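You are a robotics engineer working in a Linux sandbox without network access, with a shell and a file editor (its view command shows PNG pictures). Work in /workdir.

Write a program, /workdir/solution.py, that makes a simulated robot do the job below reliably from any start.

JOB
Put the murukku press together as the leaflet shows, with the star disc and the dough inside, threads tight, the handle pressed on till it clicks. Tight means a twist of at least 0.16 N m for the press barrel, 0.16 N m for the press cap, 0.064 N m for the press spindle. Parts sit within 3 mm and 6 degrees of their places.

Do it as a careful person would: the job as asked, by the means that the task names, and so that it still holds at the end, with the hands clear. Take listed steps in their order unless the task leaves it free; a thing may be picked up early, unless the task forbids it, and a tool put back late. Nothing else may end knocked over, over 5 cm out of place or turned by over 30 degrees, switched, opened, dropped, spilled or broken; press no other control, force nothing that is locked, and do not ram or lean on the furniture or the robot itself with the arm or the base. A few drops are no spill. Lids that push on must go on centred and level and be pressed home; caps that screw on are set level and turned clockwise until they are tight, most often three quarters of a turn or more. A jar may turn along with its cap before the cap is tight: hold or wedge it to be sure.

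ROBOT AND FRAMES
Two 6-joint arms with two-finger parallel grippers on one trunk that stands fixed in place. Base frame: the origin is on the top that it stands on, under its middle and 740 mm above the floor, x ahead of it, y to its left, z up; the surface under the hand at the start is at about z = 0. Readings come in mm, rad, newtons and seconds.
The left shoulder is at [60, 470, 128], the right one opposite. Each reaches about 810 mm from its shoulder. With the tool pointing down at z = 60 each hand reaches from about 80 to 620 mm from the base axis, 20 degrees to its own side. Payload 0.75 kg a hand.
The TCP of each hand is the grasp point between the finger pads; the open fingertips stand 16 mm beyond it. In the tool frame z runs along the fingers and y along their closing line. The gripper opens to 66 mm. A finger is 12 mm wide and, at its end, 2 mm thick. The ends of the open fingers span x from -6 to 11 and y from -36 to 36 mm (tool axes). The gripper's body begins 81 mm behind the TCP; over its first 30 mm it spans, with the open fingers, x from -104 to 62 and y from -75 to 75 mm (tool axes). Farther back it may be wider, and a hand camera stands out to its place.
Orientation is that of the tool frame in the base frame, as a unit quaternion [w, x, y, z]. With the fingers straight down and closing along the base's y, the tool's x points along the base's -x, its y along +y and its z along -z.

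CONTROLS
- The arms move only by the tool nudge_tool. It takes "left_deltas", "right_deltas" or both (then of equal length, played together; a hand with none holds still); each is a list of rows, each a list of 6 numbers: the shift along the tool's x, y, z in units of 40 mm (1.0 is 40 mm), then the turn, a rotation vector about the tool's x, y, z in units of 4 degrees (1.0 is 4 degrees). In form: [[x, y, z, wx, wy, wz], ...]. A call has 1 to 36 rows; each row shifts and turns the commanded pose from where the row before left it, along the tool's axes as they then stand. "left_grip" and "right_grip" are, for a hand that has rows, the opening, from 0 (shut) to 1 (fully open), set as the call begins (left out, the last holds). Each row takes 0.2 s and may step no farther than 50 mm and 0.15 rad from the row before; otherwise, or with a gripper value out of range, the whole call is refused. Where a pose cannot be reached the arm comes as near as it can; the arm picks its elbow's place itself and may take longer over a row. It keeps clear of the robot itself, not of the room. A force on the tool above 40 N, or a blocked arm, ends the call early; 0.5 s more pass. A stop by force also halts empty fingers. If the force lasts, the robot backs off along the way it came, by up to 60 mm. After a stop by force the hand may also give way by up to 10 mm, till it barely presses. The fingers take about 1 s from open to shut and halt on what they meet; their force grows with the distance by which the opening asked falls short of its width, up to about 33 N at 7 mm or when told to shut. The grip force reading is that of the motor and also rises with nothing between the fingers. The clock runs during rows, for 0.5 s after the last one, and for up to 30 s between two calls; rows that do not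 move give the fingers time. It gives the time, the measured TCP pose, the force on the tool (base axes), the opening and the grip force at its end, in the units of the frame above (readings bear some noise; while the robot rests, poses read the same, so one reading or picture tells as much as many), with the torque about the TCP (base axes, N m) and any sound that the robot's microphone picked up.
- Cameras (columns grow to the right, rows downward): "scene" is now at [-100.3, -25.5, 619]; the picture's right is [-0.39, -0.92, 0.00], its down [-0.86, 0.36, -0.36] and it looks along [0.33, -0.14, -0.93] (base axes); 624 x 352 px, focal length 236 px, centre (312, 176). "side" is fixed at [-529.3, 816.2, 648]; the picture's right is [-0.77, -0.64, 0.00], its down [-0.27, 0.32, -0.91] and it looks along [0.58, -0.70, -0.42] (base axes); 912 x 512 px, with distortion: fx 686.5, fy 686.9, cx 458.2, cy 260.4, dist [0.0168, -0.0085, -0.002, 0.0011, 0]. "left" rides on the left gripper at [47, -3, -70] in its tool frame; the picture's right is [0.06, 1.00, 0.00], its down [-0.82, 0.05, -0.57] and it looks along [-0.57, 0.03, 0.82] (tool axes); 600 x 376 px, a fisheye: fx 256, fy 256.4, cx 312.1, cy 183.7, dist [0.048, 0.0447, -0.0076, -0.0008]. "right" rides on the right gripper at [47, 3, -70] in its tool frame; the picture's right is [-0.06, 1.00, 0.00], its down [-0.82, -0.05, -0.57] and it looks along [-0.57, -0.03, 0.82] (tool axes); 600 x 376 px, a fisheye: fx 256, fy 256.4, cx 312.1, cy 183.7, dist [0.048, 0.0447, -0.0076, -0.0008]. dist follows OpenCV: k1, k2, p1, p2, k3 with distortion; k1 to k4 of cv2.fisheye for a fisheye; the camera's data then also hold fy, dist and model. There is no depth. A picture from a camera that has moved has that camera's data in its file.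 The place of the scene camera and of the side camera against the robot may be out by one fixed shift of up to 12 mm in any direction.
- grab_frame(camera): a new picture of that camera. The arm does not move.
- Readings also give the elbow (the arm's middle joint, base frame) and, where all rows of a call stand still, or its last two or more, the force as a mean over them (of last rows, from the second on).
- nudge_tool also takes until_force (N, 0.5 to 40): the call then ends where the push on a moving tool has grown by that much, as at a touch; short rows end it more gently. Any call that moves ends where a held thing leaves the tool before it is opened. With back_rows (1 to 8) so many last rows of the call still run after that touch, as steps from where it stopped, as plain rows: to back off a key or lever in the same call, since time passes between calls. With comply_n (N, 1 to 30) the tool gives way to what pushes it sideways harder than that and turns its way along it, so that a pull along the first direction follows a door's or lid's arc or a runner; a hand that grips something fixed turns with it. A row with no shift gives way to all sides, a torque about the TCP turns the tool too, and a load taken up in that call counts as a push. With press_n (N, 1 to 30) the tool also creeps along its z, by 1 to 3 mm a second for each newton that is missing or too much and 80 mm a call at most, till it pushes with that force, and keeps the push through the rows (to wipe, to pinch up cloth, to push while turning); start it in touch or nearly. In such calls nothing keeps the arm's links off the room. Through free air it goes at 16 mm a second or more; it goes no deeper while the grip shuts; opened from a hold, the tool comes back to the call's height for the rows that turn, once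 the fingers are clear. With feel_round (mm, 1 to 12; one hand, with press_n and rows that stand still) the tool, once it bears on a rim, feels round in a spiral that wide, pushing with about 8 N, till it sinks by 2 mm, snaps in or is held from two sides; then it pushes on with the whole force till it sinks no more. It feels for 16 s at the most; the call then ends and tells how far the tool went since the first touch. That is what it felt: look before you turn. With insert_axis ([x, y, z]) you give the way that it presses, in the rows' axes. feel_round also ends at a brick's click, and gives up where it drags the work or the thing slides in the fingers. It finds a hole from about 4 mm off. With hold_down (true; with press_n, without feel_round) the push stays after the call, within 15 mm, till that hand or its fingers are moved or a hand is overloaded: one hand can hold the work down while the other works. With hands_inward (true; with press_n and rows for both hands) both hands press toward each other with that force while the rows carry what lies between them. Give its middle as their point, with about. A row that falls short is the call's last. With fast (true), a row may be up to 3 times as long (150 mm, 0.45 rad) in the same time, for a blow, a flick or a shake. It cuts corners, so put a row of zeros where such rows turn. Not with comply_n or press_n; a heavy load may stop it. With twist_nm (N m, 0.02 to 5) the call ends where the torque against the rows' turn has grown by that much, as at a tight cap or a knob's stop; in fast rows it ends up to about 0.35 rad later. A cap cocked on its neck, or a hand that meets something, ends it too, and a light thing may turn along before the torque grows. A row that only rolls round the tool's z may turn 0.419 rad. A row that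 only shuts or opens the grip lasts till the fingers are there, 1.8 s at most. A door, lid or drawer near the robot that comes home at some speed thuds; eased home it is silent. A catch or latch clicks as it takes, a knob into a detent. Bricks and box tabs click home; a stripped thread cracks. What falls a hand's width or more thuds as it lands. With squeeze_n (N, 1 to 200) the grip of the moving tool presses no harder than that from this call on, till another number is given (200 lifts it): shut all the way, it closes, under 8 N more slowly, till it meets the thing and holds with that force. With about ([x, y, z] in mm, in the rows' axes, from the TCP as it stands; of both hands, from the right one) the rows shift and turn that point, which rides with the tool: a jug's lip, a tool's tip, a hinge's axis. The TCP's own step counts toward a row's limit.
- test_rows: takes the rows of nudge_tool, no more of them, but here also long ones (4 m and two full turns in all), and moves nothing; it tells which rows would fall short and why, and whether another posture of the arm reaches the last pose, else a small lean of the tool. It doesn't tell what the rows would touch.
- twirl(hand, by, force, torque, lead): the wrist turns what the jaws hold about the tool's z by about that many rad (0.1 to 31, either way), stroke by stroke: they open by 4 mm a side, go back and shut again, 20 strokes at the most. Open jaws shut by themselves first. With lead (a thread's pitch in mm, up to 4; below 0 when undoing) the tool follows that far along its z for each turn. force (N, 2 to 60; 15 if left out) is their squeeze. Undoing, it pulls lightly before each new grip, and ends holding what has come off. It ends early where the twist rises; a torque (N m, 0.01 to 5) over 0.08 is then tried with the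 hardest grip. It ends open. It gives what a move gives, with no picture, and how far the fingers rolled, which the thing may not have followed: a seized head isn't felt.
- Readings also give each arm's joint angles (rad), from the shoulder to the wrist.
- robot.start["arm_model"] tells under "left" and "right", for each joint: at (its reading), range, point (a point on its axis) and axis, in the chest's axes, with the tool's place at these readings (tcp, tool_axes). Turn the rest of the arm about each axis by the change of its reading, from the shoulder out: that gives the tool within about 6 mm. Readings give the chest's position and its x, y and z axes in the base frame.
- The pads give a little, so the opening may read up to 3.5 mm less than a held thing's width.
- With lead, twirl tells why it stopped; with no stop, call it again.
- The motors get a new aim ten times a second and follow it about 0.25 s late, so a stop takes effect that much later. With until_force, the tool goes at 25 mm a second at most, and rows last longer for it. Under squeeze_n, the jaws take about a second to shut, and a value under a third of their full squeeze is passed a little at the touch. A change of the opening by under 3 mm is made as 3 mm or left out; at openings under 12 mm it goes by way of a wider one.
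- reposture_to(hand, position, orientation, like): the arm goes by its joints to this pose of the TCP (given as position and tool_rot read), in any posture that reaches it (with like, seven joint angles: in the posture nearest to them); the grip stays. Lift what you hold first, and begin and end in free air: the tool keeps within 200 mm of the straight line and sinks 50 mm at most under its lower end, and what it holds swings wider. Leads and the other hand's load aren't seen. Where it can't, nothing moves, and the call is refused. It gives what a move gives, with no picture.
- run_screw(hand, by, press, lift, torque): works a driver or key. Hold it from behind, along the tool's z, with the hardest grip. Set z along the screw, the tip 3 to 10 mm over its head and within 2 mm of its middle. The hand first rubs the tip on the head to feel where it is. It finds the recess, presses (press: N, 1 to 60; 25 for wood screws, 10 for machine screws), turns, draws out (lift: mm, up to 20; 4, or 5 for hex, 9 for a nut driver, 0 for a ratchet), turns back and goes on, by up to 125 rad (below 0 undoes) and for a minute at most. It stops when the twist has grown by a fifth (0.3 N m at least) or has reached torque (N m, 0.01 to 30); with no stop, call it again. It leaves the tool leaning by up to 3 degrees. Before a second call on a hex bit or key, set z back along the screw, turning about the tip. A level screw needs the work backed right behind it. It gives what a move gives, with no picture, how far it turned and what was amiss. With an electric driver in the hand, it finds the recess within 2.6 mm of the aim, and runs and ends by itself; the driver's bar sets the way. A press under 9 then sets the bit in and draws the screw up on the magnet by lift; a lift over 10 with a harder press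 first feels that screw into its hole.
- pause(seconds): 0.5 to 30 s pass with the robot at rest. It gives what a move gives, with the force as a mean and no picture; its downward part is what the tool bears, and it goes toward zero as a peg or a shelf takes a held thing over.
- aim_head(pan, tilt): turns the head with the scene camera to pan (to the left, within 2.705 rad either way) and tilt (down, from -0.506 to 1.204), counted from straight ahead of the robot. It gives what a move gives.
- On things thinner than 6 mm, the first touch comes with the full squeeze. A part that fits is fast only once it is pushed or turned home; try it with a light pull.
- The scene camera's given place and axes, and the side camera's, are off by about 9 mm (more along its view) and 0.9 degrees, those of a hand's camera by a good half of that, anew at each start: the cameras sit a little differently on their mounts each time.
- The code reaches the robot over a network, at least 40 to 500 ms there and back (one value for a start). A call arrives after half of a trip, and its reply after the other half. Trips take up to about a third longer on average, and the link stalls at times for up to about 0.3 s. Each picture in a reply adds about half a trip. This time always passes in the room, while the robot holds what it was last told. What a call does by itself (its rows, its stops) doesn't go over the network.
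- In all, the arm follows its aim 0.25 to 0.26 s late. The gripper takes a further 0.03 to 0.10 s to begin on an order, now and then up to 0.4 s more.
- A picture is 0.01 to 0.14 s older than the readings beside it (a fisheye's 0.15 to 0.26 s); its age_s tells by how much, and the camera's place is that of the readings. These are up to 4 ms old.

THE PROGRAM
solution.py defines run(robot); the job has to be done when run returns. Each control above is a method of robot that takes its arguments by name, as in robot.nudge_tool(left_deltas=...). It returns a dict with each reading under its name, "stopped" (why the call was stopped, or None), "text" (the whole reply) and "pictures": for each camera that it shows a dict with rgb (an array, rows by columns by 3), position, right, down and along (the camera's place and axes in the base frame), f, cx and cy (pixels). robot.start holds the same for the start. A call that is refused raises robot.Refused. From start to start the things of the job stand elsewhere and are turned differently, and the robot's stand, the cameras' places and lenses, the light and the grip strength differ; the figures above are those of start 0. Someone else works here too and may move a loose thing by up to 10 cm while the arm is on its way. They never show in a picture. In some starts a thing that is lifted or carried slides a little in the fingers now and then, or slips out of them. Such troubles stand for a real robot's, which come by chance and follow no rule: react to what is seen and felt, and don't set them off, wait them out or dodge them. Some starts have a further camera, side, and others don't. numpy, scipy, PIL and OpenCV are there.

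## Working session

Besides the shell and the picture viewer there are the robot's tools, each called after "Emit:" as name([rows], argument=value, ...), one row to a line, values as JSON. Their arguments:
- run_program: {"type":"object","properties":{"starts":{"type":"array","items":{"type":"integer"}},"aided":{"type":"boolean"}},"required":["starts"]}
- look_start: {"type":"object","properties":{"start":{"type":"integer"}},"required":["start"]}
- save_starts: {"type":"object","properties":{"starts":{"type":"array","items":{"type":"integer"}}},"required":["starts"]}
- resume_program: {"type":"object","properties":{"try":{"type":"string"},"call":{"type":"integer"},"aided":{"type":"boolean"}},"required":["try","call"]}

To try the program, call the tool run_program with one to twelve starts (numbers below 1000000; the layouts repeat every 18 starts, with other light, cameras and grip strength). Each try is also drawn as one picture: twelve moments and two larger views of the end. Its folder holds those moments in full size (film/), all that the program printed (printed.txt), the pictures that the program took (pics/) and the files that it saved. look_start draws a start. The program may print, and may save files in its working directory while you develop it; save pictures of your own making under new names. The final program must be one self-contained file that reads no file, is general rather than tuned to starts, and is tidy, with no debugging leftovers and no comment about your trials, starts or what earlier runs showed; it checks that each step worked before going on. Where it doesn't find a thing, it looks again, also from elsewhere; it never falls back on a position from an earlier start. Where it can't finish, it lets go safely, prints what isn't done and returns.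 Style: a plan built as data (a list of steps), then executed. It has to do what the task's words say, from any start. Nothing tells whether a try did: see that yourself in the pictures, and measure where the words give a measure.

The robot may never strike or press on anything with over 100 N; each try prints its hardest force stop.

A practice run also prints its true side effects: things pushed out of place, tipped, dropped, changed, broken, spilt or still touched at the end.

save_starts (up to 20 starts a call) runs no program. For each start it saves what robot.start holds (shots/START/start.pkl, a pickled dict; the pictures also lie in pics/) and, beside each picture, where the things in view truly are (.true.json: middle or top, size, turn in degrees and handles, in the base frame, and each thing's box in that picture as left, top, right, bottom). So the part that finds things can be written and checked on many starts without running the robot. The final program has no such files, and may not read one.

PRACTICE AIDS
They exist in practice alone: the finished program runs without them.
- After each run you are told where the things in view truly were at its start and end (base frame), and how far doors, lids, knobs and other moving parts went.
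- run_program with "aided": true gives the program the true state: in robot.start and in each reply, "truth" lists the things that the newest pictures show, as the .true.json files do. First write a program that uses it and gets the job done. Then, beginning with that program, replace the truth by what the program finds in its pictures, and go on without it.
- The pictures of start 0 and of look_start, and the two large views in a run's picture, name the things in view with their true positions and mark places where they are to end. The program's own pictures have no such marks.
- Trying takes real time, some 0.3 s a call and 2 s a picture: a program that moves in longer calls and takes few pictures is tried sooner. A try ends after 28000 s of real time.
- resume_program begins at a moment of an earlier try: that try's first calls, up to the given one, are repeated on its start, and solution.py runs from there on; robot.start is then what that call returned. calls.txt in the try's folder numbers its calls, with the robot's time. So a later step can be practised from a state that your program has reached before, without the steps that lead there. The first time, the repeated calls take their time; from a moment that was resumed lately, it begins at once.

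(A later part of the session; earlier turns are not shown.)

```bash
cd /workdir && cat src/60_arm.py
```

```text
# ---------------------------------------------------------------------------------------------
# Motion
# ---------------------------------------------------------------------------------------------

def row(a, b):
    """The nudge_tool row from one commanded pose to the next."""
    step = a.step_to(b)
    return [float(v) for v in np.r_[step[:3] @ a.R / 40, step[3:] @ a.R / (4 * DEG)]]


def eased(length, pace):
    """Shares of a way, row by row, that begin and end gently."""
    count = int(np.ceil(length / pace * np.pi / 2)) + 1
    return (1 - np.cos(np.pi * np.arange(1, count + 1) / count)) / 2


class Arm:
    """Moves one hand to true poses.

    A joint rests off its command by gravity and friction. That lag, after turning up and after
    turning down, is added to the command; what remains is corrected from the readings.
    """

    LAG = np.array([[-5.5, 3, 4, -2, -1.5, -3.5], [5.5, 0, 17, 2, 1.5, 3.5]]) / 1000
    LAG_PER_METRE = np.outer([10, 55], np.eye(6)[1]) / 1000
    STIFFNESS = np.array([43, 265, 227, 10, 37, 10]) * 1000
    LARGE = np.arange(6) < 3

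    def __init__(self, robot, world, side):
        self.robot, self.world, self.side = robot, world, side
        self.hand = world.hands[side]
        self.links = self.hand.links
        self.clockwise = self.links.clockwise
        self.reply = robot.start
        self.choice, self.shunned = None, []     # the pose chosen last, and those that led to trouble
        self.lose_step()

    def lag(self, angles):
        points = self.links.forward(angles)[1]
        return self.LAG + self.LAG_PER_METRE * norm((points[4] - points[1])[:2]) / 1000

    def lose_step(self):
        """The command has been set to the measured pose; the next free moves show it more exactly."""
        self.command = self.links.read - np.clip(0, *self.lag(self.links.read))

    def take_in(self, reply):
        self.reply = reply
        self.world.heard += reply["text"].partition("heard:")[2]
        for hand in self.world.hands.values():
            hand.take_readings(reply)

    def send(self, commands, **options):
        """Play joint commands as rows; tells why they were stopped, if so."""
        poses = [self.links.forward(command)[0] for command in [self.command, *commands]]
        rows, stopped = [row(a, b) for a, b in zip(poses, poses[1:])], None
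        while rows and not stopped:
            self.take_in(self.robot.nudge_tool(**{self.side + "_deltas": rows[:36]}, **options))
            rows, stopped = rows[36:], self.reply["stopped"]
            self.command = commands[len(commands) - len(rows) - 1]
            if stopped:
                self.lose_step()
            elif "out of reach" in self.reply["text"]:
                self.regain_step()
                raise Failed(f"the {self.side} arm fell short")
        if "left the tool" in (stopped or ""):
            self.hand.held_width = np.inf
        if self.hand.lost_hold:
            raise Failed(f"the {self.hand.held.name} slipped out of the {self.side} hand")
        return stopped

    def regain_step(self):
        """Command the arm to where it is."""
        position, orientation, angles = (self.reply[f"{self.side}_{key}"] for key in ("position", "tool_rot", "joint angles"))
        self.command = self.links.read
        with contextlib.suppress(self.robot.Refused):
            self.take_in(self.robot.reposture_to(hand=self.side, position=position, orientation=orientation, like=angles))

    def angles_for(self, pose, near=None):
        """The joint readings at which the tool truly has this pose, or None."""
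        links = self.links
        near = links.read if near is None else near
        angles = links.inverse((pose @ self.hand.own.inv()).shifted(-links.shift), near + links.offsets)
        if angles is None:
            return None
        angles = angles - links.offsets
        inside = (angles > links.limits[:, 0] + 0.05) & (angles < links.limits[:, 1] - 0.05)
        plain = angles[2] > 0.28 and abs(angles[3]) < 2.5 and angles[4] > 0.2
        return angles if inside.all() and plain else None

    def posture_for(self, pose):
        """As angles_for, but whatever the posture is now."""
        guess = self.links.guess(pose.shifted(-self.links.shift))
        return None if guess is None else self.angles_for(pose, guess - self.links.offsets)

    def posture_over(self, point, roll=0.0):
        """Joint readings for the fingers straight down at a point, with a given roll of the wrist."""
        dx, dy = (point - self.links.points[0])[:2]
        angles = self.posture_for(hand_at(point, np.arctan2(dy, dx)))
        return None if angles is None else np.r_[angles[:5], roll]

    def pose_at(self, angles):
        return self.links.forward(angles + self.links.offsets)[0].shifted(self.links.shift) @ self.hand.own

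    def drive(self, path, free=True, **options):
        """Go through a list of joint readings. Unless free, something may hold the tool back."""
        links, commands = self.links, [self.command]
        start = turned_at = links.read
        way = np.zeros(6)
        for angles in path:
            turning = abs(angles - turned_at) > 0.0008
            way[turning] = np.sign(angles - turned_at)[turning]
            turned_at = np.where(turning, angles, turned_at)
            up, down = self.lag(angles)
            commands.append(np.where(way > 0, angles - up, np.where(way < 0, angles - down, commands[-1])))
        if free:
            # Left at the verge of sliding, the large joints would creep on.
            commands += [commands[-1]] * 2 + [np.where(self.LARGE, angles - (up + down) / 2, commands[-1])]
        stopped = self.send(commands[1:], **options)
        if stopped or (free and norm(np.array(self.reply[self.side + "_force"])) > 12):
            raise Failed(f"the {self.side} hand met something")
        if free:
            miss = links.read - path[-1]
            trust = np.where((abs(links.read - start) > 0.03) | (abs(miss) > 0.012), 0.85, 0.6)
            self.command = self.command + miss * trust * (way != 0)

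    def press(self, force, rows=3):
        """Bear down where the tool is, with no push to any side."""
        angles = self.links.read
        (up, down), J = self.lag(angles), self.links.rates(angles)[1]
        wrench = np.r_[self.reply[self.side + "_force"], 1000 * np.array(self.reply[self.side + "_torque"])]
        goal = angles - (up + down) / 2
        goal[1:3] = (self.command + wrench @ J / self.STIFFNESS)[1:3]
        goal[1] += (force > 0 and wrench[2] < 2) * (down - up)[1] / 2
        goal -= force * J[2] / self.STIFFNESS
        rows = max(rows, int(norm(goal - self.command) / 0.03))
        self.send([*np.linspace(self.command, goal, rows + 1)[1:], goal, goal])

    def turn(self, angle, pace, sink=0.0, **options):
        """Roll the tool clockwise and lower it by sink on the way."""
        change = np.zeros(6)
        change[1], change[5] = -sink / self.links.rates(self.links.read)[1][2, 1], self.clockwise * angle
        count = int(np.ceil(abs(angle) / pace))
        return self.send(np.linspace(self.command, self.command + change, count + 1)[1:], **options)

    def flick(self, shift):
        """Dart toward a shift, and come to rest half way."""
        turn = np.linalg.solve(self.links.rates(self.links.read)[1], np.r_[shift, 0, 0, 0])
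        self.drive([self.links.read + share * turn for share in (1, 0.5, 0.5)], free=False, fast=True)

    def slide(self, goal, pace=12, free=True):
        """Go straight to a pose."""
        start = self.hand.pose
        step, path = start.step_to(goal), [self.links.read]
        for share in eased(max(norm(step[:3]), norm(step[3:]) * pace / 0.11), pace):
            path.append(self.angles_for(start.moved(step * share), path[-1]))
            if path[-1] is None:
                raise Failed(f"the {self.side} arm cannot reach {goal.p.round()}")
        self.drive(path[1:], free)

    def settle(self, goal, within=1.0, tip=(0, 0, 0), height=1.5):
        """Bring the tool, or a point that rides with it, to a pose closely. Gives the miss."""
        for attempt in range(9):
            pose = self.hand.pose
            step, lever = pose.step_to(goal), pose.R @ tip
            miss = step[:3] + np.cross(step[3:], lever)
            slack = 1 + attempt / 4
            coarse = (abs(miss[2]) > height * slack or norm(miss[:2]) > 3.5 * slack
                      or norm(step[3:5]) > 1.2 * DEG * slack or abs(miss[:2] @ pose.R[:2, 2]) > within * slack)
            turned = abs(step[5]) > 1.2 * DEG
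            if attempt == 8 or not (coarse or turned or norm(miss[:2]) > within):
                return miss
            # The large joints stick, so the wrist takes over what is too fine for them.
            J = self.links.rates(self.links.read + self.links.offsets)[1]
            J[:3] += np.cross(J[3:].T, lever).T
            weights = np.array([1, 1, 0.7, 40, 40, 20])
            J, wanted = J * weights[:, None], np.r_[miss, step[3:]] * weights
            turn = np.linalg.solve(J.T @ J + np.eye(6), J.T @ wanted)
            used = abs(turn) > np.array([3, 3, 3, 0, 0, 12]) / 1000
            used &= coarse | ~self.LARGE
            turn[:] = 0
            turn[used] = np.linalg.solve(J[:, used].T @ J[:, used] + np.eye(used.sum()), J[:, used].T @ wanted)
            self.drive([self.links.read + turn * share for share in eased(norm(miss), 6)])

    def reach(self, goal, within=1.0, pace=12, **tolerances):
        self.slide(goal, pace)
        return self.settle(goal, within, **tolerances)

    def grip(self, width, squeeze=200):
        self.send([self.command], **{self.side + "_grip": min(width / 66, 1.0), "squeeze_n": squeeze})
        self.send([self.command] * 2)
        return self.hand.width

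    def gaps(self, angles, obstacles, width=None):
        """Distances of hand, forearm and load from the table and from each obstacle."""
        hand, pose = self.hand, self.pose_at(angles)
        points = pose @ hand_shape(round(hand.width if width is None else width)).surface
        joints = self.links.forward(angles + self.links.offsets)[1] + self.links.shift
        forearm = np.linspace(joints[2], joints[4], 10)[:, None] + 35 * np.vstack([np.eye(3), -np.eye(3)])
        points = np.vstack([points, *forearm])
        if hand.held:
            points = np.vstack([points, pose @ hand.held.own @ hand.held.shape.surface])
        return np.array([points[:, 2].min()] + [shape.gap(at.local(points)) for shape, at in obstacles])

    def strain(self, angles, roll=None):
        """A cost for a posture with the wrist wrung, nearly straight, or far from a given roll."""
        rolled = angles[5]
        return (3 * abs(angles[3]) + 40 * max(0.5 - angles[4], angles[4] - 2.0, 0) + 200 * max(abs(rolled) - 2.92, 0)
                + (2 * abs(rolled) + abs(rolled - self.links.read[5]) if roll is None else 3 * abs(rolled - roll)))

    def choose(self, options, but=(), width=lambda key: None, roll=None, penalty=lambda key: 0):
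        """Of some options, each a list of tool poses, the key of that with most room and least strain."""
        obstacles, best, chosen = self.world.obstacles(self.hand, but), np.inf, None
        for key in sorted(options, key=penalty):
            if penalty(key) > best:
                break
            postures = [self.posture_for(pose) for pose in options[key]]
            if all(angles is not None for angles in postures):
                gaps = np.min([self.gaps(angles, obstacles, width(key)) for angles in postures], axis=0)
                steps = [options[key][0].step_to(pose) for pose in self.shunned]
                cost = (penalty(key) + self.strain(postures[0], roll) + (np.maximum(25 - gaps, 0) ** 2).sum() / 12
                        + 20 * sum(norm(step[:3]) < 8 and norm(step[3:]) < 20 * DEG for step in steps))
                if gaps[0] > -2 and gaps[1:].min() > 0.5 and cost < best:
                    best, chosen = cost, key
        if chosen is None:
            raise Failed(f"no room for the {self.side} hand")
        self.choice = options[chosen][0]
        return chosen

    def shun_choice(self):
        if self.choice:
            self.shunned.append(self.choice)
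        self.choice = None

    def has_room(self, pose, room):
        angles = self.posture_for(pose)
        return angles is not None and self.gaps(angles, self.world.obstacles(self.hand)).min() > room

    def between(self, a, b):
        """Joint readings row by row from a to b."""
        poses = [self.links.forward(a + (b - a) * share)[0] for share in np.linspace(0, 1, 5)]
        steps = np.array([p.step_to(q) for p, q in zip(poses, poses[1:])])
        length = 4 * max(norm(steps[:, :3]).max() / 32, norm(steps[:, 3:]).max() / 0.125)
        return [a + (b - a) * share for share in eased(length, 1)]

    def rise_to(self, height):
        """Lift the hand by shoulder and wrist, which works even where the arm is stretched."""
        ways = [self.links.read - lift * np.array([0, 1, 0, 0, 0.7, 0]) for lift in np.arange(0, 0.45, 0.02)]
        goal = min(ways, key=lambda angles: abs(self.pose_at(angles).p[2] - height))
        self.drive(self.between(self.links.read, goal))

    def travel(self, goal, margin=15):
        """Go to a pose, or to joint readings, by the shortest route that keeps clear of everything."""
        goal = self.posture_for(goal) if isinstance(goal, Pose) else goal
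        if goal is None:
            raise Failed(f"the {self.side} arm does not reach so far")
        obstacles, start = self.world.obstacles(self.hand), self.links.read

        nodes = {("start", 0): start, ("goal", 0): goal}
        for (end, _), angles in list(nodes.items()):
            pose = self.pose_at(angles)
            nodes |= {(end, rise): self.angles_for(pose.raised(rise), angles) for rise in (25, 55, 90, 130, 180)}
            if pose.tilt < 160 * DEG:
                nodes |= {(end, -back): self.angles_for(drawn_back(pose, back), angles) for back in (50, 110)}
        for x, y, z in itertools.product((-40, 130, 220), (130, 250), (170, 260)):
            nodes["via", x, y, z] = self.posture_over(np.array([x, SIDE[self.side] * y, z]), (start[5] + goal[5]) / 2)
        places = {key: self.pose_at(angles).p for key, angles in nodes.items() if angles is not None}
        ups, downs, vias = ([key for key in places if key[0] == kind] for kind in ("start", "goal", "via"))
        routes = [list(dict.fromkeys([("start", 0), up, *via, down, ("goal", 0)]))
                  for up in ups for down in downs for via in [()] + [(v,) for v in vias]]
        routes.sort(key=lambda route: sum(norm(places[a] - places[b]) + 30 for a, b in zip(route, route[1:])))
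        ends = {key: self.gaps(nodes[key], obstacles).min() for key in (("start", 0), ("goal", 0))}

        @functools.lru_cache(maxsize=None)
        def lack(a, b):
            """How much a leg comes nearer than it should; close to a tight end less is asked."""
            worst = 0.0
            for angles in self.between(nodes[a], nodes[b])[::-1]:
                place = self.pose_at(angles).p
                asked = min([margin] + [gap - 2 + 0.2 * norm(place - places[key]) for key, gap in ends.items()])
                worst = max(worst, asked - self.gaps(angles, obstacles).min())
                if worst > 0.6 * margin:
                    break
            return worst

        for allowed in (0, 0.3 * margin, 0.6 * margin):
            for route in routes:
                legs = list(zip(route, route[1:]))
                if all(lack(a, b) <= allowed for a, b in legs):
                    return self.drive([angles for a, b in legs for angles in self.between(nodes[a], nodes[b])])
        raise Failed(f"no clear way for the {self.side} hand to {places['goal', 0].round()}")
```

```bash
cd /workdir && sed -n 1,480p src/70_job.py
```

```text
# ---------------------------------------------------------------------------------------------
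# Skills
# ---------------------------------------------------------------------------------------------

# A part that has toppled is taken at one of these heights on its axis, where it has the width given.
WAISTS = {"ring": {2: 60}, "disc": {1.5: 49}, "barrel": {50: 50, 25: 50, 80: 50}, "dough": {32: 36, 20: 36},
          "piston": {9: 42}, "cap": {7.5: 58}, "spindle": {80: 22, 55: 7, 20: 7}, "handle": {6: 17}}
# These go so high on the press that a level hand can set them on; the others change hands to be righted.
SET_SIDEWAYS = "spindle", "handle"
UNFIT = 100
YAWS = np.arange(-180, 180, 15) * DEG
WOUND = 2.9     # the wrist rolls this far to either side
OVER_LEAFLET = 330  # at this height the fingers clear the leaflet's top edge
CARRIED = 60    # lifted so far, a part clears all the low things on the table
BACK = Pose((-25, 0, 0))    # from there the hand's camera sees past what the fingers hold
PAD = Pose((3.8, 0, 0))     # the middle of the fingers' width


def bearings(thing):
    """The yaws, in a part's axes, at which the fingers can close on it."""
    play = {"ring": 35, "handle": 5}.get(thing.name, 180) * DEG
    return [yaw for yaw in YAWS if abs(wrap(yaw, np.pi)) < play]


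def square(grasp):
    """Whether a tool pose in a part's axes points straight along the part."""
    return grasp.tilt > 165 * DEG


def crosswise(grasp):
    return grasp.tilt < 135 * DEG


def opening_for(width):
    return min(width + 26, 2.4 * width, 66)


def counter_grasps(thing, given, width):
    """The square grasps on a part that leave room for a hand which holds it at given, with some width."""
    part, giver = PARTS[thing.name], hand_shape(round(width))
    taker = hand_shape(round(opening_for(part.width)))
    takes = [hand_at(part.grasp * EZ, yaw) for yaw in bearings(thing)]
    gaps = [min(giver.gap(given.local(take @ taker.surface)), taker.gap(take.local(given @ giver.surface)))
            for take in takes]
    return [takes[i] for i in np.argsort(gaps)[::-1][:4] if gaps[i] > 5]


def awkwardness(thing, grasp, width):
    """A cost for holding a part so; from UNFIT on it cannot be brought to its place with that hold."""
    if not crosswise(grasp):
        return 25 * (not square(grasp)) + 0.3 * abs(wrap(grasp.yaw, np.pi)) / DEG * (thing.name == "ring")
    if thing.name not in SET_SIDEWAYS:
        return 10 * abs(grasp.R[2, 2]) + UNFIT * (not counter_grasps(thing, grasp, width + 6))
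    # The camera has to end up over the hand, and the hand must not point upward.
    low = PARTS[thing.name].grasp - grasp.p[2]
    return 30 * abs(grasp.R[2, 2]) + low / 2 + UNFIT * (grasp.R[2, 0] < 0 or grasp.R[2, 2] > 0.25 or low > 45)


def withdrawn(pose, distance):
    return drawn_back(pose, distance).raised(0.3 * distance)


def wedges():
    """Poses of the shut left fingers 1.5 mm before a wing, in the ring's axes, and their gaps to SWEEP."""
    fingers, face = Shape(0, hand_shape(0).solids[:6]), lattice(np.linspace(36, 62, 8), [-4], [2, 8, 14, 20])
    for yaw, lean, roll in itertools.product((135, 150, 165, 180, 195), (44, 48), (-90, 90)):
        R = hand_at((0, 0, 0), yaw * DEG, lean * DEG).R @ rot(roll * DEG * EZ)
        pose = Pose((50, -4, 8) - R @ (3, 0, 16), R)
        while fingers.distance(pose.local(face)).min() < 1.5:
            pose = pose.shifted(-0.5 * EY)
        gap = SWEEP.gap(pose.raised(-107) @ hand_shape(0).surface)
        if gap > 4:
            yield pose, gap
            yield upright((0, 0, 0), np.pi) @ pose, gap


# The room that a hand needs to roll all the way round, with z up from its TCP.
SWEEP = Shape(0, [Tube(0, norm(np.maximum(abs(box.low), abs(box.high))[:2]), -box.high[2], -box.low[2])
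                  for box in hand_shape(62).solids])
WEDGES = list(wedges())


class Job:
    """The skills that the plan calls on. Each can be called again after it has failed."""

    def __init__(self, robot):
        self.robot, self.world = robot, World(robot.start)
        self.arms = {side: Arm(robot, self.world, side) for side in SIDE}
        self.left, self.right, self.ring = self.arms["left"], self.arms["right"], self.world["ring"]
        self.wedged = None      # the left tool's pose in the ring's axes, while it holds the ring
        self.turned = {}        # how far each part that sits on its thread has been turned
        self.origins = {}       # where each part was taken from
        self.pictures = {}      # the newest one of each camera
        self.taps_left = 7      # to bring the dough to the barrel's middle

    @property
    def press(self):
        return self.world.group(self.ring)

    def other(self, arm):
        return self.left if arm is self.right else self.right

    def holder(self, thing):
        return next((arm for arm in self.arms.values() if arm.hand.held is thing), None)

    def in_press(self, thing):
        return self.ring.pose.inv() @ thing.pose

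    def over_press(self, thing):
        return thing is not self.ring and norm(self.ring.pose.local(thing.middle)[:2]) < 35

    # Looking

    def look(self, camera, *sought, data=None):
        """Take a picture into the belief; gives the things that it confirms."""
        data = data or self.robot.grab_frame(camera=camera)["pictures"][camera]
        self.pictures[camera] = picture = self.world.develop(camera, data)
        self.world.take_stock(picture)
        return self.world.update(picture, sought)

    def watch(self, arm, thing):
        """Look with a hand's camera; the thing has to be about where it was thought to be."""
        before, thing.missed = thing.pose, False
        seen = self.look(arm.side, thing)
        if thing.missed or norm(thing.pose.p - before.p) > 20 or thing.pose.R[:, 2] @ before.R[:, 2] < 0.8:
            raise Failed(f"the {thing.name} is not where it was")
        return thing in seen

    def survey(self):
        """Find the things, and learn the arms' errors from a few views of them."""
        self.look("scene", data=self.robot.start["pictures"]["scene"])
        for arm in self.arms.values():
            arm.rise_to(OVER_LEAFLET)
            self.park(arm)
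            self.look(arm.side)
        self.look("scene")
        for arm in (self.right, self.left):
            self.make_way(arm)
            self.go_near(arm, [(170, 130, 190)], (100, 120, 140))
            self.look(arm.side)

    def lookouts(self, thing):
        """Moves to one place after another from which a thing might be seen; yields the camera to use."""
        arms = sorted(self.arms.values(), key=lambda arm: arm.side != PARTS[thing.name].side)
        x, y, z = thing.middle if thing.base else (150, 0, 0)
        for place in (None, (170, 130, 190), (90, 260, 230), (250, 280, 230)):
            for arm, yaws in itertools.product(arms, ((60, 90, 120), (-120, -90, -60))):
                try:
                    self.make_way(arm)
                    self.go_near(arm, [place or (x, SIDE[arm.side] * y, max(160, z + 65))], yaws, 0)
                except Failed:
                    continue
                yield arm.side
            with contextlib.suppress(Failed):
                self.withdraw()
            thing.fallen = self.world.group(thing) == [thing] and not (self.left.hand.held or self.right.hand.held)
            yield "scene"

    def find(self, thing):
        """Look for a thing, from more and more places, until it is seen."""
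        if thing.base is None or thing.missed:
            self.look("scene")
        cameras = self.lookouts(thing)
        while True:
            if thing.base and thing.fallen and not thing.missed:
                self.examine(thing)
            if thing.base and not thing.missed:
                return
            camera = next(cameras, None)
            if camera is None:
                raise Failed(f"the {thing.name} is nowhere to be seen")
            self.look(camera, thing)
            if thing.missed and thing.parent is self.world.belief:
                self.world.seek_again(thing, self.pictures[camera], 400)

    def examine(self, thing):
        """Tell from close by how a part lies that may have fallen; it counts as missed if it is not there."""
        size = SHAPES[thing.name].height
        for _ in range(2):
            x, y, z = thing.middle
            height = max(50, size, z + size / 2) + 45
            poses = [hand_at((x, y, height + rise), yaw, pitch * DEG)
                     for yaw in YAWS[::2] for rise, pitch in ((0, 0), (50, 0), (30, -25), (30, 25))]
            try:
                arm, pose = self.choose_arm(thing, {pose: [pose] for pose in poses}, width=lambda _: 66,
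                                            penalty=lambda pose: pose.p[2] / 2 + 60 * (np.pi - pose.tilt))
            except Failed:
                return
            arm.grip(66)
            arm.travel(pose)
            self.look(arm.side)
            thing.missed = not self.world.seek_again(thing, self.pictures[arm.side], 200)
            if thing.missed or norm(thing.middle - (x, y, z)) < 40:
                break
        thing.fallen = thing.missed or thing.pose.tilt > 3 * DEG

    # Getting about

    def go_near(self, arm, places, yaws, within=25):
        """Go to one of some places, which are given for the left hand and mirrored for the right one."""
        sign = SIDE[arm.side]
        poses = [hand_at((x, sign * y, z), -sign * yaw * DEG) for x, y, z in places for yaw in yaws]
        if min(norm(pose.p - arm.hand.pose.p) for pose in poses) > within:
            arm.travel(arm.choose({pose: [pose] for pose in poses}))

    def park(self, arm):
        if arm is self.left:
            self.unwedge()
        self.go_near(arm, [(150, 270, 230), (200, 330, 230)], (70, 100))

    def make_way(self, arm):
        """Free an arm for other work; the other one parks, unless it holds the ring."""
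        if arm is self.left:
            self.unwedge()
            self.park(self.right)
        elif not self.wedged:
            self.park(self.left)

    def back_off(self, arm):
        """Draw back, or rise with a load, until the hand is in free air."""
        for _ in range(5):
            if arm.gaps(arm.links.read, self.world.obstacles(arm.hand)).min() > 15:
                break
            pose = arm.hand.pose
            arm.slide(pose.raised(20) if arm.hand.held else drawn_back(pose, 20), free=False)

    def choose_arm(self, thing, options, **terms):
        """The arm that can best take up one of some options near a part, and the key of that option."""
        for arm in sorted(self.arms.values(), key=lambda arm: arm.side != PARTS[thing.name].side):
            if any(arm.posture_for(poses[-1]) is not None for poses in options.values()):
                self.make_way(arm)
                with contextlib.suppress(Failed):
                    return arm, arm.choose(options, **terms)
        raise Failed(f"neither hand can get at the {thing.name}")

    # Fetching and putting down

    def grasps(self, thing):
        """The tool poses, in a part's axes, that it can be taken with, and its width at each."""
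        part, rest = PARTS[thing.name], thing.shape.rest
        if rest.tilt == 0:
            return {hand_at(part.grasp * EZ, yaw, pitch * DEG): part.width
                    for yaw in bearings(thing) for pitch in (0, 25, -25)}
        yaws = bearings(thing) if rest.tilt > 175 * DEG else np.array([0, np.pi]) + np.pi / 2 * (thing.name == "handle")
        return {rest.inv() @ hand_at(rest @ (height * EZ), yaw, pitch * DEG) @ PAD.inv(): width
                for height, width in WAISTS[thing.name].items() for yaw in yaws for pitch in (0, 15, -15, 30, -30)}

    def over_ground(self, pose, opening):
        """How far a tool has to draw back for its fingertips to clear the ground."""
        tips = pose @ lattice([-5, 11], np.outer([1, -1], [opening / 2 - 8, opening / 2, opening / 2 + 6]).ravel(), [16])
        return max((self.world.ground(tips) + 1 - tips[:, 2]).max() / max(-pose.R[2, 2], 0.1), 0)

    def choose_grasp(self, thing):
        """The arm that can best take a part, the width it takes, and its pose at any distance from the grasp."""
        widths, most = self.grasps(thing), 8 if thing.name == "disc" else 15

        def shortfall(grasp):
            return self.over_ground(levelled(thing.pose @ grasp), opening_for(widths[grasp]))

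        def goal(grasp, distance):
            return drawn_back(levelled(thing.pose @ grasp), distance + shortfall(grasp))

        costs = {grasp: awkwardness(thing, grasp, width) + 150 * abs((thing.pose @ grasp).R[2, 1]) + 2 * shortfall(grasp)
                 for grasp, width in widths.items() if shortfall(grasp) < most}
        options = {grasp: [goal(grasp, 0), goal(grasp, 45), goal(grasp, 0).raised(PARTS[thing.name].lift + 15)]
                   for grasp in costs}
        arm, grasp = self.choose_arm(thing, options, but=[thing], penalty=costs.get,
                                     width=lambda grasp: opening_for(widths[grasp]))
        return arm, widths[grasp], functools.partial(goal, grasp)

    def rake(self, thing):
        """Hook one open finger over a part that has rolled against something, and draw it out."""
        around, body = self.world.standing([thing]), thing.pose @ thing.shape.surface
        options, costs = {}, {}
        for (grasp, width), side, angle in itertools.product(self.grasps(thing).items(), (1, -1), (80, 55, 35)):
            over, behind, _ = width / 2 * heading(angle * DEG)
            hook = levelled(thing.pose @ grasp) @ Pose((0, side * (32 - behind), -13.5 - over))
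            hook = drawn_back(hook, self.over_ground(hook, 66))
            way = 45 * side * hook.R[:, 1]
            room = min(shape.gap(at.local(body + share * way)) for shape, at in around for share in (0.5, 1))
            if room > 5:
                options[hook] = [hook, drawn_back(hook, 30), hook.shifted(way)]
                costs[hook] = 2 * (80 - angle) + 40 - room
        arm, hook = self.choose_arm(thing, options, but=[thing], width=lambda _: 66, penalty=costs.get)
        _, above, end = options[hook]
        arm.grip(66)
        arm.travel(above)
        arm.settle(above, 1.5)
        for pose, pace in ((hook, 4), (end, 3), (end.raised(40), 8)):
            arm.slide(pose, pace, free=False)
        self.lose(thing)

    def fetch(self, thing):
        """Have a part held so that it can be put into the press. Gives the arm that holds it."""
        arm = self.holder(thing) or self.pick_up(thing)
        if awkwardness(thing, thing.own.inv(), arm.hand.width) >= UNFIT:
            self.put_aside(arm)
            raise Failed(f"the {thing.name} has to be taken another way")
        return self.hand_over(arm) if crosswise(thing.own) and thing.name not in SET_SIDEWAYS else arm

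    def close_in(self, arm, thing, goal, short=0):
        """Bring the open fingers round a part, looking at it on the way."""
        arm.travel(goal(45))
        thing.unsettle(4, 3)
        seen = self.watch(arm, thing)
        arm.reach(goal(22), 1.5, height=3)
        thing.unsettle(1)
        if not (self.watch(arm, thing) or seen):
            thing.missed = True
            raise Failed(f"the {thing.name} cannot be made out")
        arm.reach(goal(short), pace=8)
        thing.unsettle(1)
        self.watch(arm, thing)
        arm.settle(goal(short))

    def pick_up(self, thing):
        self.look("scene")
        self.find(thing)
        try:
            arm, width, goal = self.choose_grasp(thing)
        except Failed:
            self.rake(thing)
            raise
        arm.grip(opening_for(width))
        overview = goal(150 - goal(0).p[2])
        if goal(0).p[2] < 80 and arm.has_room(overview, 15):
            arm.travel(overview)
            self.watch(arm, thing)
        flat = thing.name == "disc" and thing.pose.p[2] < self.world.ground(circle(30, 0) + thing.pose.p).max() + 6
        self.close_in(arm, thing, goal, 3 * flat)
        if flat:
            arm.slide(goal(-2), 3, free=False)
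            arm.press(1)
        self.origins[thing] = thing.pose
        self.take_hold(arm, thing, width)
        clear = arm.hand.pose.raised(CARRIED)
        arm.slide(clear if arm.has_room(clear, 12) else arm.hand.pose.raised(PARTS[thing.name].lift), 10)
        self.look(arm.side)
        return arm

    def take_hold(self, arm, thing, width):
        opening = arm.hand.width
        if abs(arm.grip(0, PARTS[thing.name].squeeze) - width + 1) > 4:
            arm.grip(opening)
            raise Failed(f"the fingers missed the {thing.name}")
        if giver := self.holder(thing):
            giver.hand.release()
        arm.hand.hold(thing)

    def let_go(self, arm, opening=None):
        thing = arm.hand.release()
        arm.grip(opening or arm.hand.width + 9)
        return thing

    def meeting(self, giver, taker):
        """A pose in free air for the giver's load, and the grasp that the taker can then make on it."""
        thing, random = giver.hand.held, np.random.default_rng(len(giver.shunned))
        given = thing.own.inv()
        takes = counter_grasps(thing, given, giver.hand.width + 6)
        if not takes:
            raise Failed(f"the {thing.name} cannot be handed over")
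        turns = Rotation.random(3000, random).as_matrix()
        fingers = np.stack([turns @ given.R[:, 2], -turns[:, :, 2]], 1)
        inward = np.outer([-SIDE[giver.side], -SIDE[taker.side]], 0.5 * EY) - EZ
        turns = turns[np.argsort((norm(fingers - inward) ** 2).sum(1))[:400]]
        options, costs = {}, {}
        for R, p in zip(turns, random.uniform((70, -100, 140), (240, 100, 280), (len(turns), 3))):
            place = Pose(p - R @ thing.shape.middle, R)
            for take in takes:
                angles = taker.posture_for(place @ take)
                if angles is not None and taker.posture_for(drawn_back(place @ take, 60)) is not None:
                    options[place, take] = [place @ given, drawn_back(place @ given, 60)]
                    gaps = taker.gaps(angles, self.world.standing())
                    costs[place, take] = taker.strain(angles) + (np.maximum(40 - gaps, 0) ** 2).sum() / 4
        return giver.choose(options, penalty=costs.get)

    def hand_over(self, giver):
        """Pass a part that was picked up toppled to the other hand, which takes it the proper way."""
        thing, taker = giver.hand.held, self.other(giver)
        width = PARTS[thing.name].width
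        self.park(taker)
        taker.grip(opening_for(width))
        place, take = self.meeting(giver, taker)
        giver.travel(place @ thing.own.inv())
        self.look(giver.side)
        giver.hand.hold(giver.hand.release())
        giver.hand.loosen(spread(3, tilt=1.5))
        self.close_in(taker, thing, lambda distance: drawn_back(thing.pose @ take, distance))
        self.take_hold(taker, thing, width)
        giver.grip(giver.hand.width + 14)
        giver.slide(drawn_back(giver.hand.pose, 60), 8)
        self.make_way(taker)
        self.look(taker.side)
        return taker

    def put_down(self, arm, place, roll=None):
        """Set what the hand holds down at a place outside the press."""
        thing = arm.hand.held
        lift, pivot = PARTS[thing.name].lift, place @ thing.shape.middle

        def goal(rise, yaw):
            return upright(pivot + rise * EZ, yaw) @ place.shifted(-pivot) @ thing.own.inv()

        under = [other for other in self.world.known() if other.shape.distance(other.pose.local(place.p[None])) < 17]
        yaws = (0, np.pi) if SHAPES[thing.name].period else YAWS
        yaw = arm.choose({yaw: [goal(0, yaw), goal(lift, yaw)] for yaw in yaws}, under, roll=roll)
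        arm.travel(goal(lift, yaw))
        self.look(arm.side)
        arm.reach(goal(lift - 8, yaw), tip=thing.own.p)
        arm.slide(goal(0, yaw), 4, free=False)
        arm.press(2)
        arm.press(0)
        pose = thing.pose
        self.let_go(arm)
        thing.put(upright((*pose.p[:2], place.p[2]), pose.yaw), spread(5, 0.3, 0.2, 4 * bool(thing.shape.period)))
        thing.as_found = True
        arm.slide(drawn_back(arm.hand.pose, 30), 8)
        if place.tilt > 5 * DEG:
            self.lose(thing)
        else:
            self.watch(arm, thing)

    def put_aside(self, arm):
        """Put what a hand holds back on its holder, or else on a free spot of the table."""
        thing, around = arm.hand.held, self.world.obstacles(arm.hand)
        origin = self.origins[thing]
        places = [origin] if origin.p[2] > 8 and origin.tilt < 5 * DEG else []
        rest = origin.shifted(-origin.p * (1, 1, 0)) if crosswise(thing.own) else upright((0, 0, 0), origin.yaw)
        spots = lattice(np.arange(20, 280, 20), SIDE[arm.side] * np.arange(-40, 320, 20), [0])
        room = np.min([shape.distance(at.local(spots + 5 * EZ)) for shape, at in around], axis=0)
        places += [rest.shifted(spot) for spot in spots[np.argsort(-room)[:6]]]
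        for place in places:
            if arm.hand.held and not arm.hand.lost_hold:
                with contextlib.suppress(Failed):
                    self.put_down(arm, place, roll=np.pi / 2)

    # Finding room for the work

    def suits(self, place, room, drifts=(-35, -18, 0)):
        """Whether both hands can work on a press at a place, also after the ring has drifted round."""
        for arm, height in ((self.left, 206), (self.right, 256)):
            beyond = place.p + 1.6 * room * unit((place.p - arm.links.points[0]) * (1, 1, 0))
            if arm.posture_over(beyond + height * EZ) is None:
                return False
        around = self.world.standing(self.press + [self.world["barrel"]])
        swept = np.vstack([place.raised(height) @ SWEEP.surface for height in (103, 225)])
        return (all(shape.gap(at.local(swept)) > room for shape, at in around)
                and all(self.wedge_pose(place @ upright((0, 0, 0), turn * DEG), room) for turn in drifts))

    def work_place(self):
        """The nearest place at which the ring, as it is held, can be set down and worked on."""
        ring = self.ring
        now, around = ring.pose, self.world.standing([ring])
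        needs = np.vstack([ring.shape.surface, circle(45, 5), circle(55, 40), ring.own.local(hand_shape(66).surface)])
        steps = sorted(lattice(*[np.arange(-150, 151, 10)] * 2, [0, -15, 15, -30, 30, 45, 60]), key=norm)
        for demands, (dx, dy, turn) in itertools.product(((15,), (8,), (8, [0]), (4, [])), steps):
            place = upright((now.p[0] + dx, now.p[1] + dy, 0), now.yaw + turn * DEG)
            if all(shape.gap(at.local(place @ needs)) > 10 for shape, at in around) and self.suits(place, *demands):
                return place
        raise Failed("no place for the ring that both hands reach")

    def make_room(self):
        """Leave the ring where it is if it can be worked on there, else move it no more than needed."""
        ring = self.ring
        if not self.holder(ring):
            self.find(ring)
        if self.holder(ring) or ring.fallen or not self.suits(ring.pose, 9):
            self.put_down(self.fetch(ring), self.work_place())

    # Putting parts into the press

    def step_aside(self, arm, pose, support):
        """The level step from a pose, in the tool's axes, after which its camera sees the support past the load."""
        thing = arm.hand.held

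        def shown(shift):
            tool = pose.shifted(shift)
            blockers = [(thing.shape, tool @ thing.own)] + [(member.shape, member.pose) for member in self.press]
            camera = types.SimpleNamespace(pose=tool @ arm.hand.camera.own)
            sight = Sight(support, self.pictures[arm.side], camera, blockers)
```

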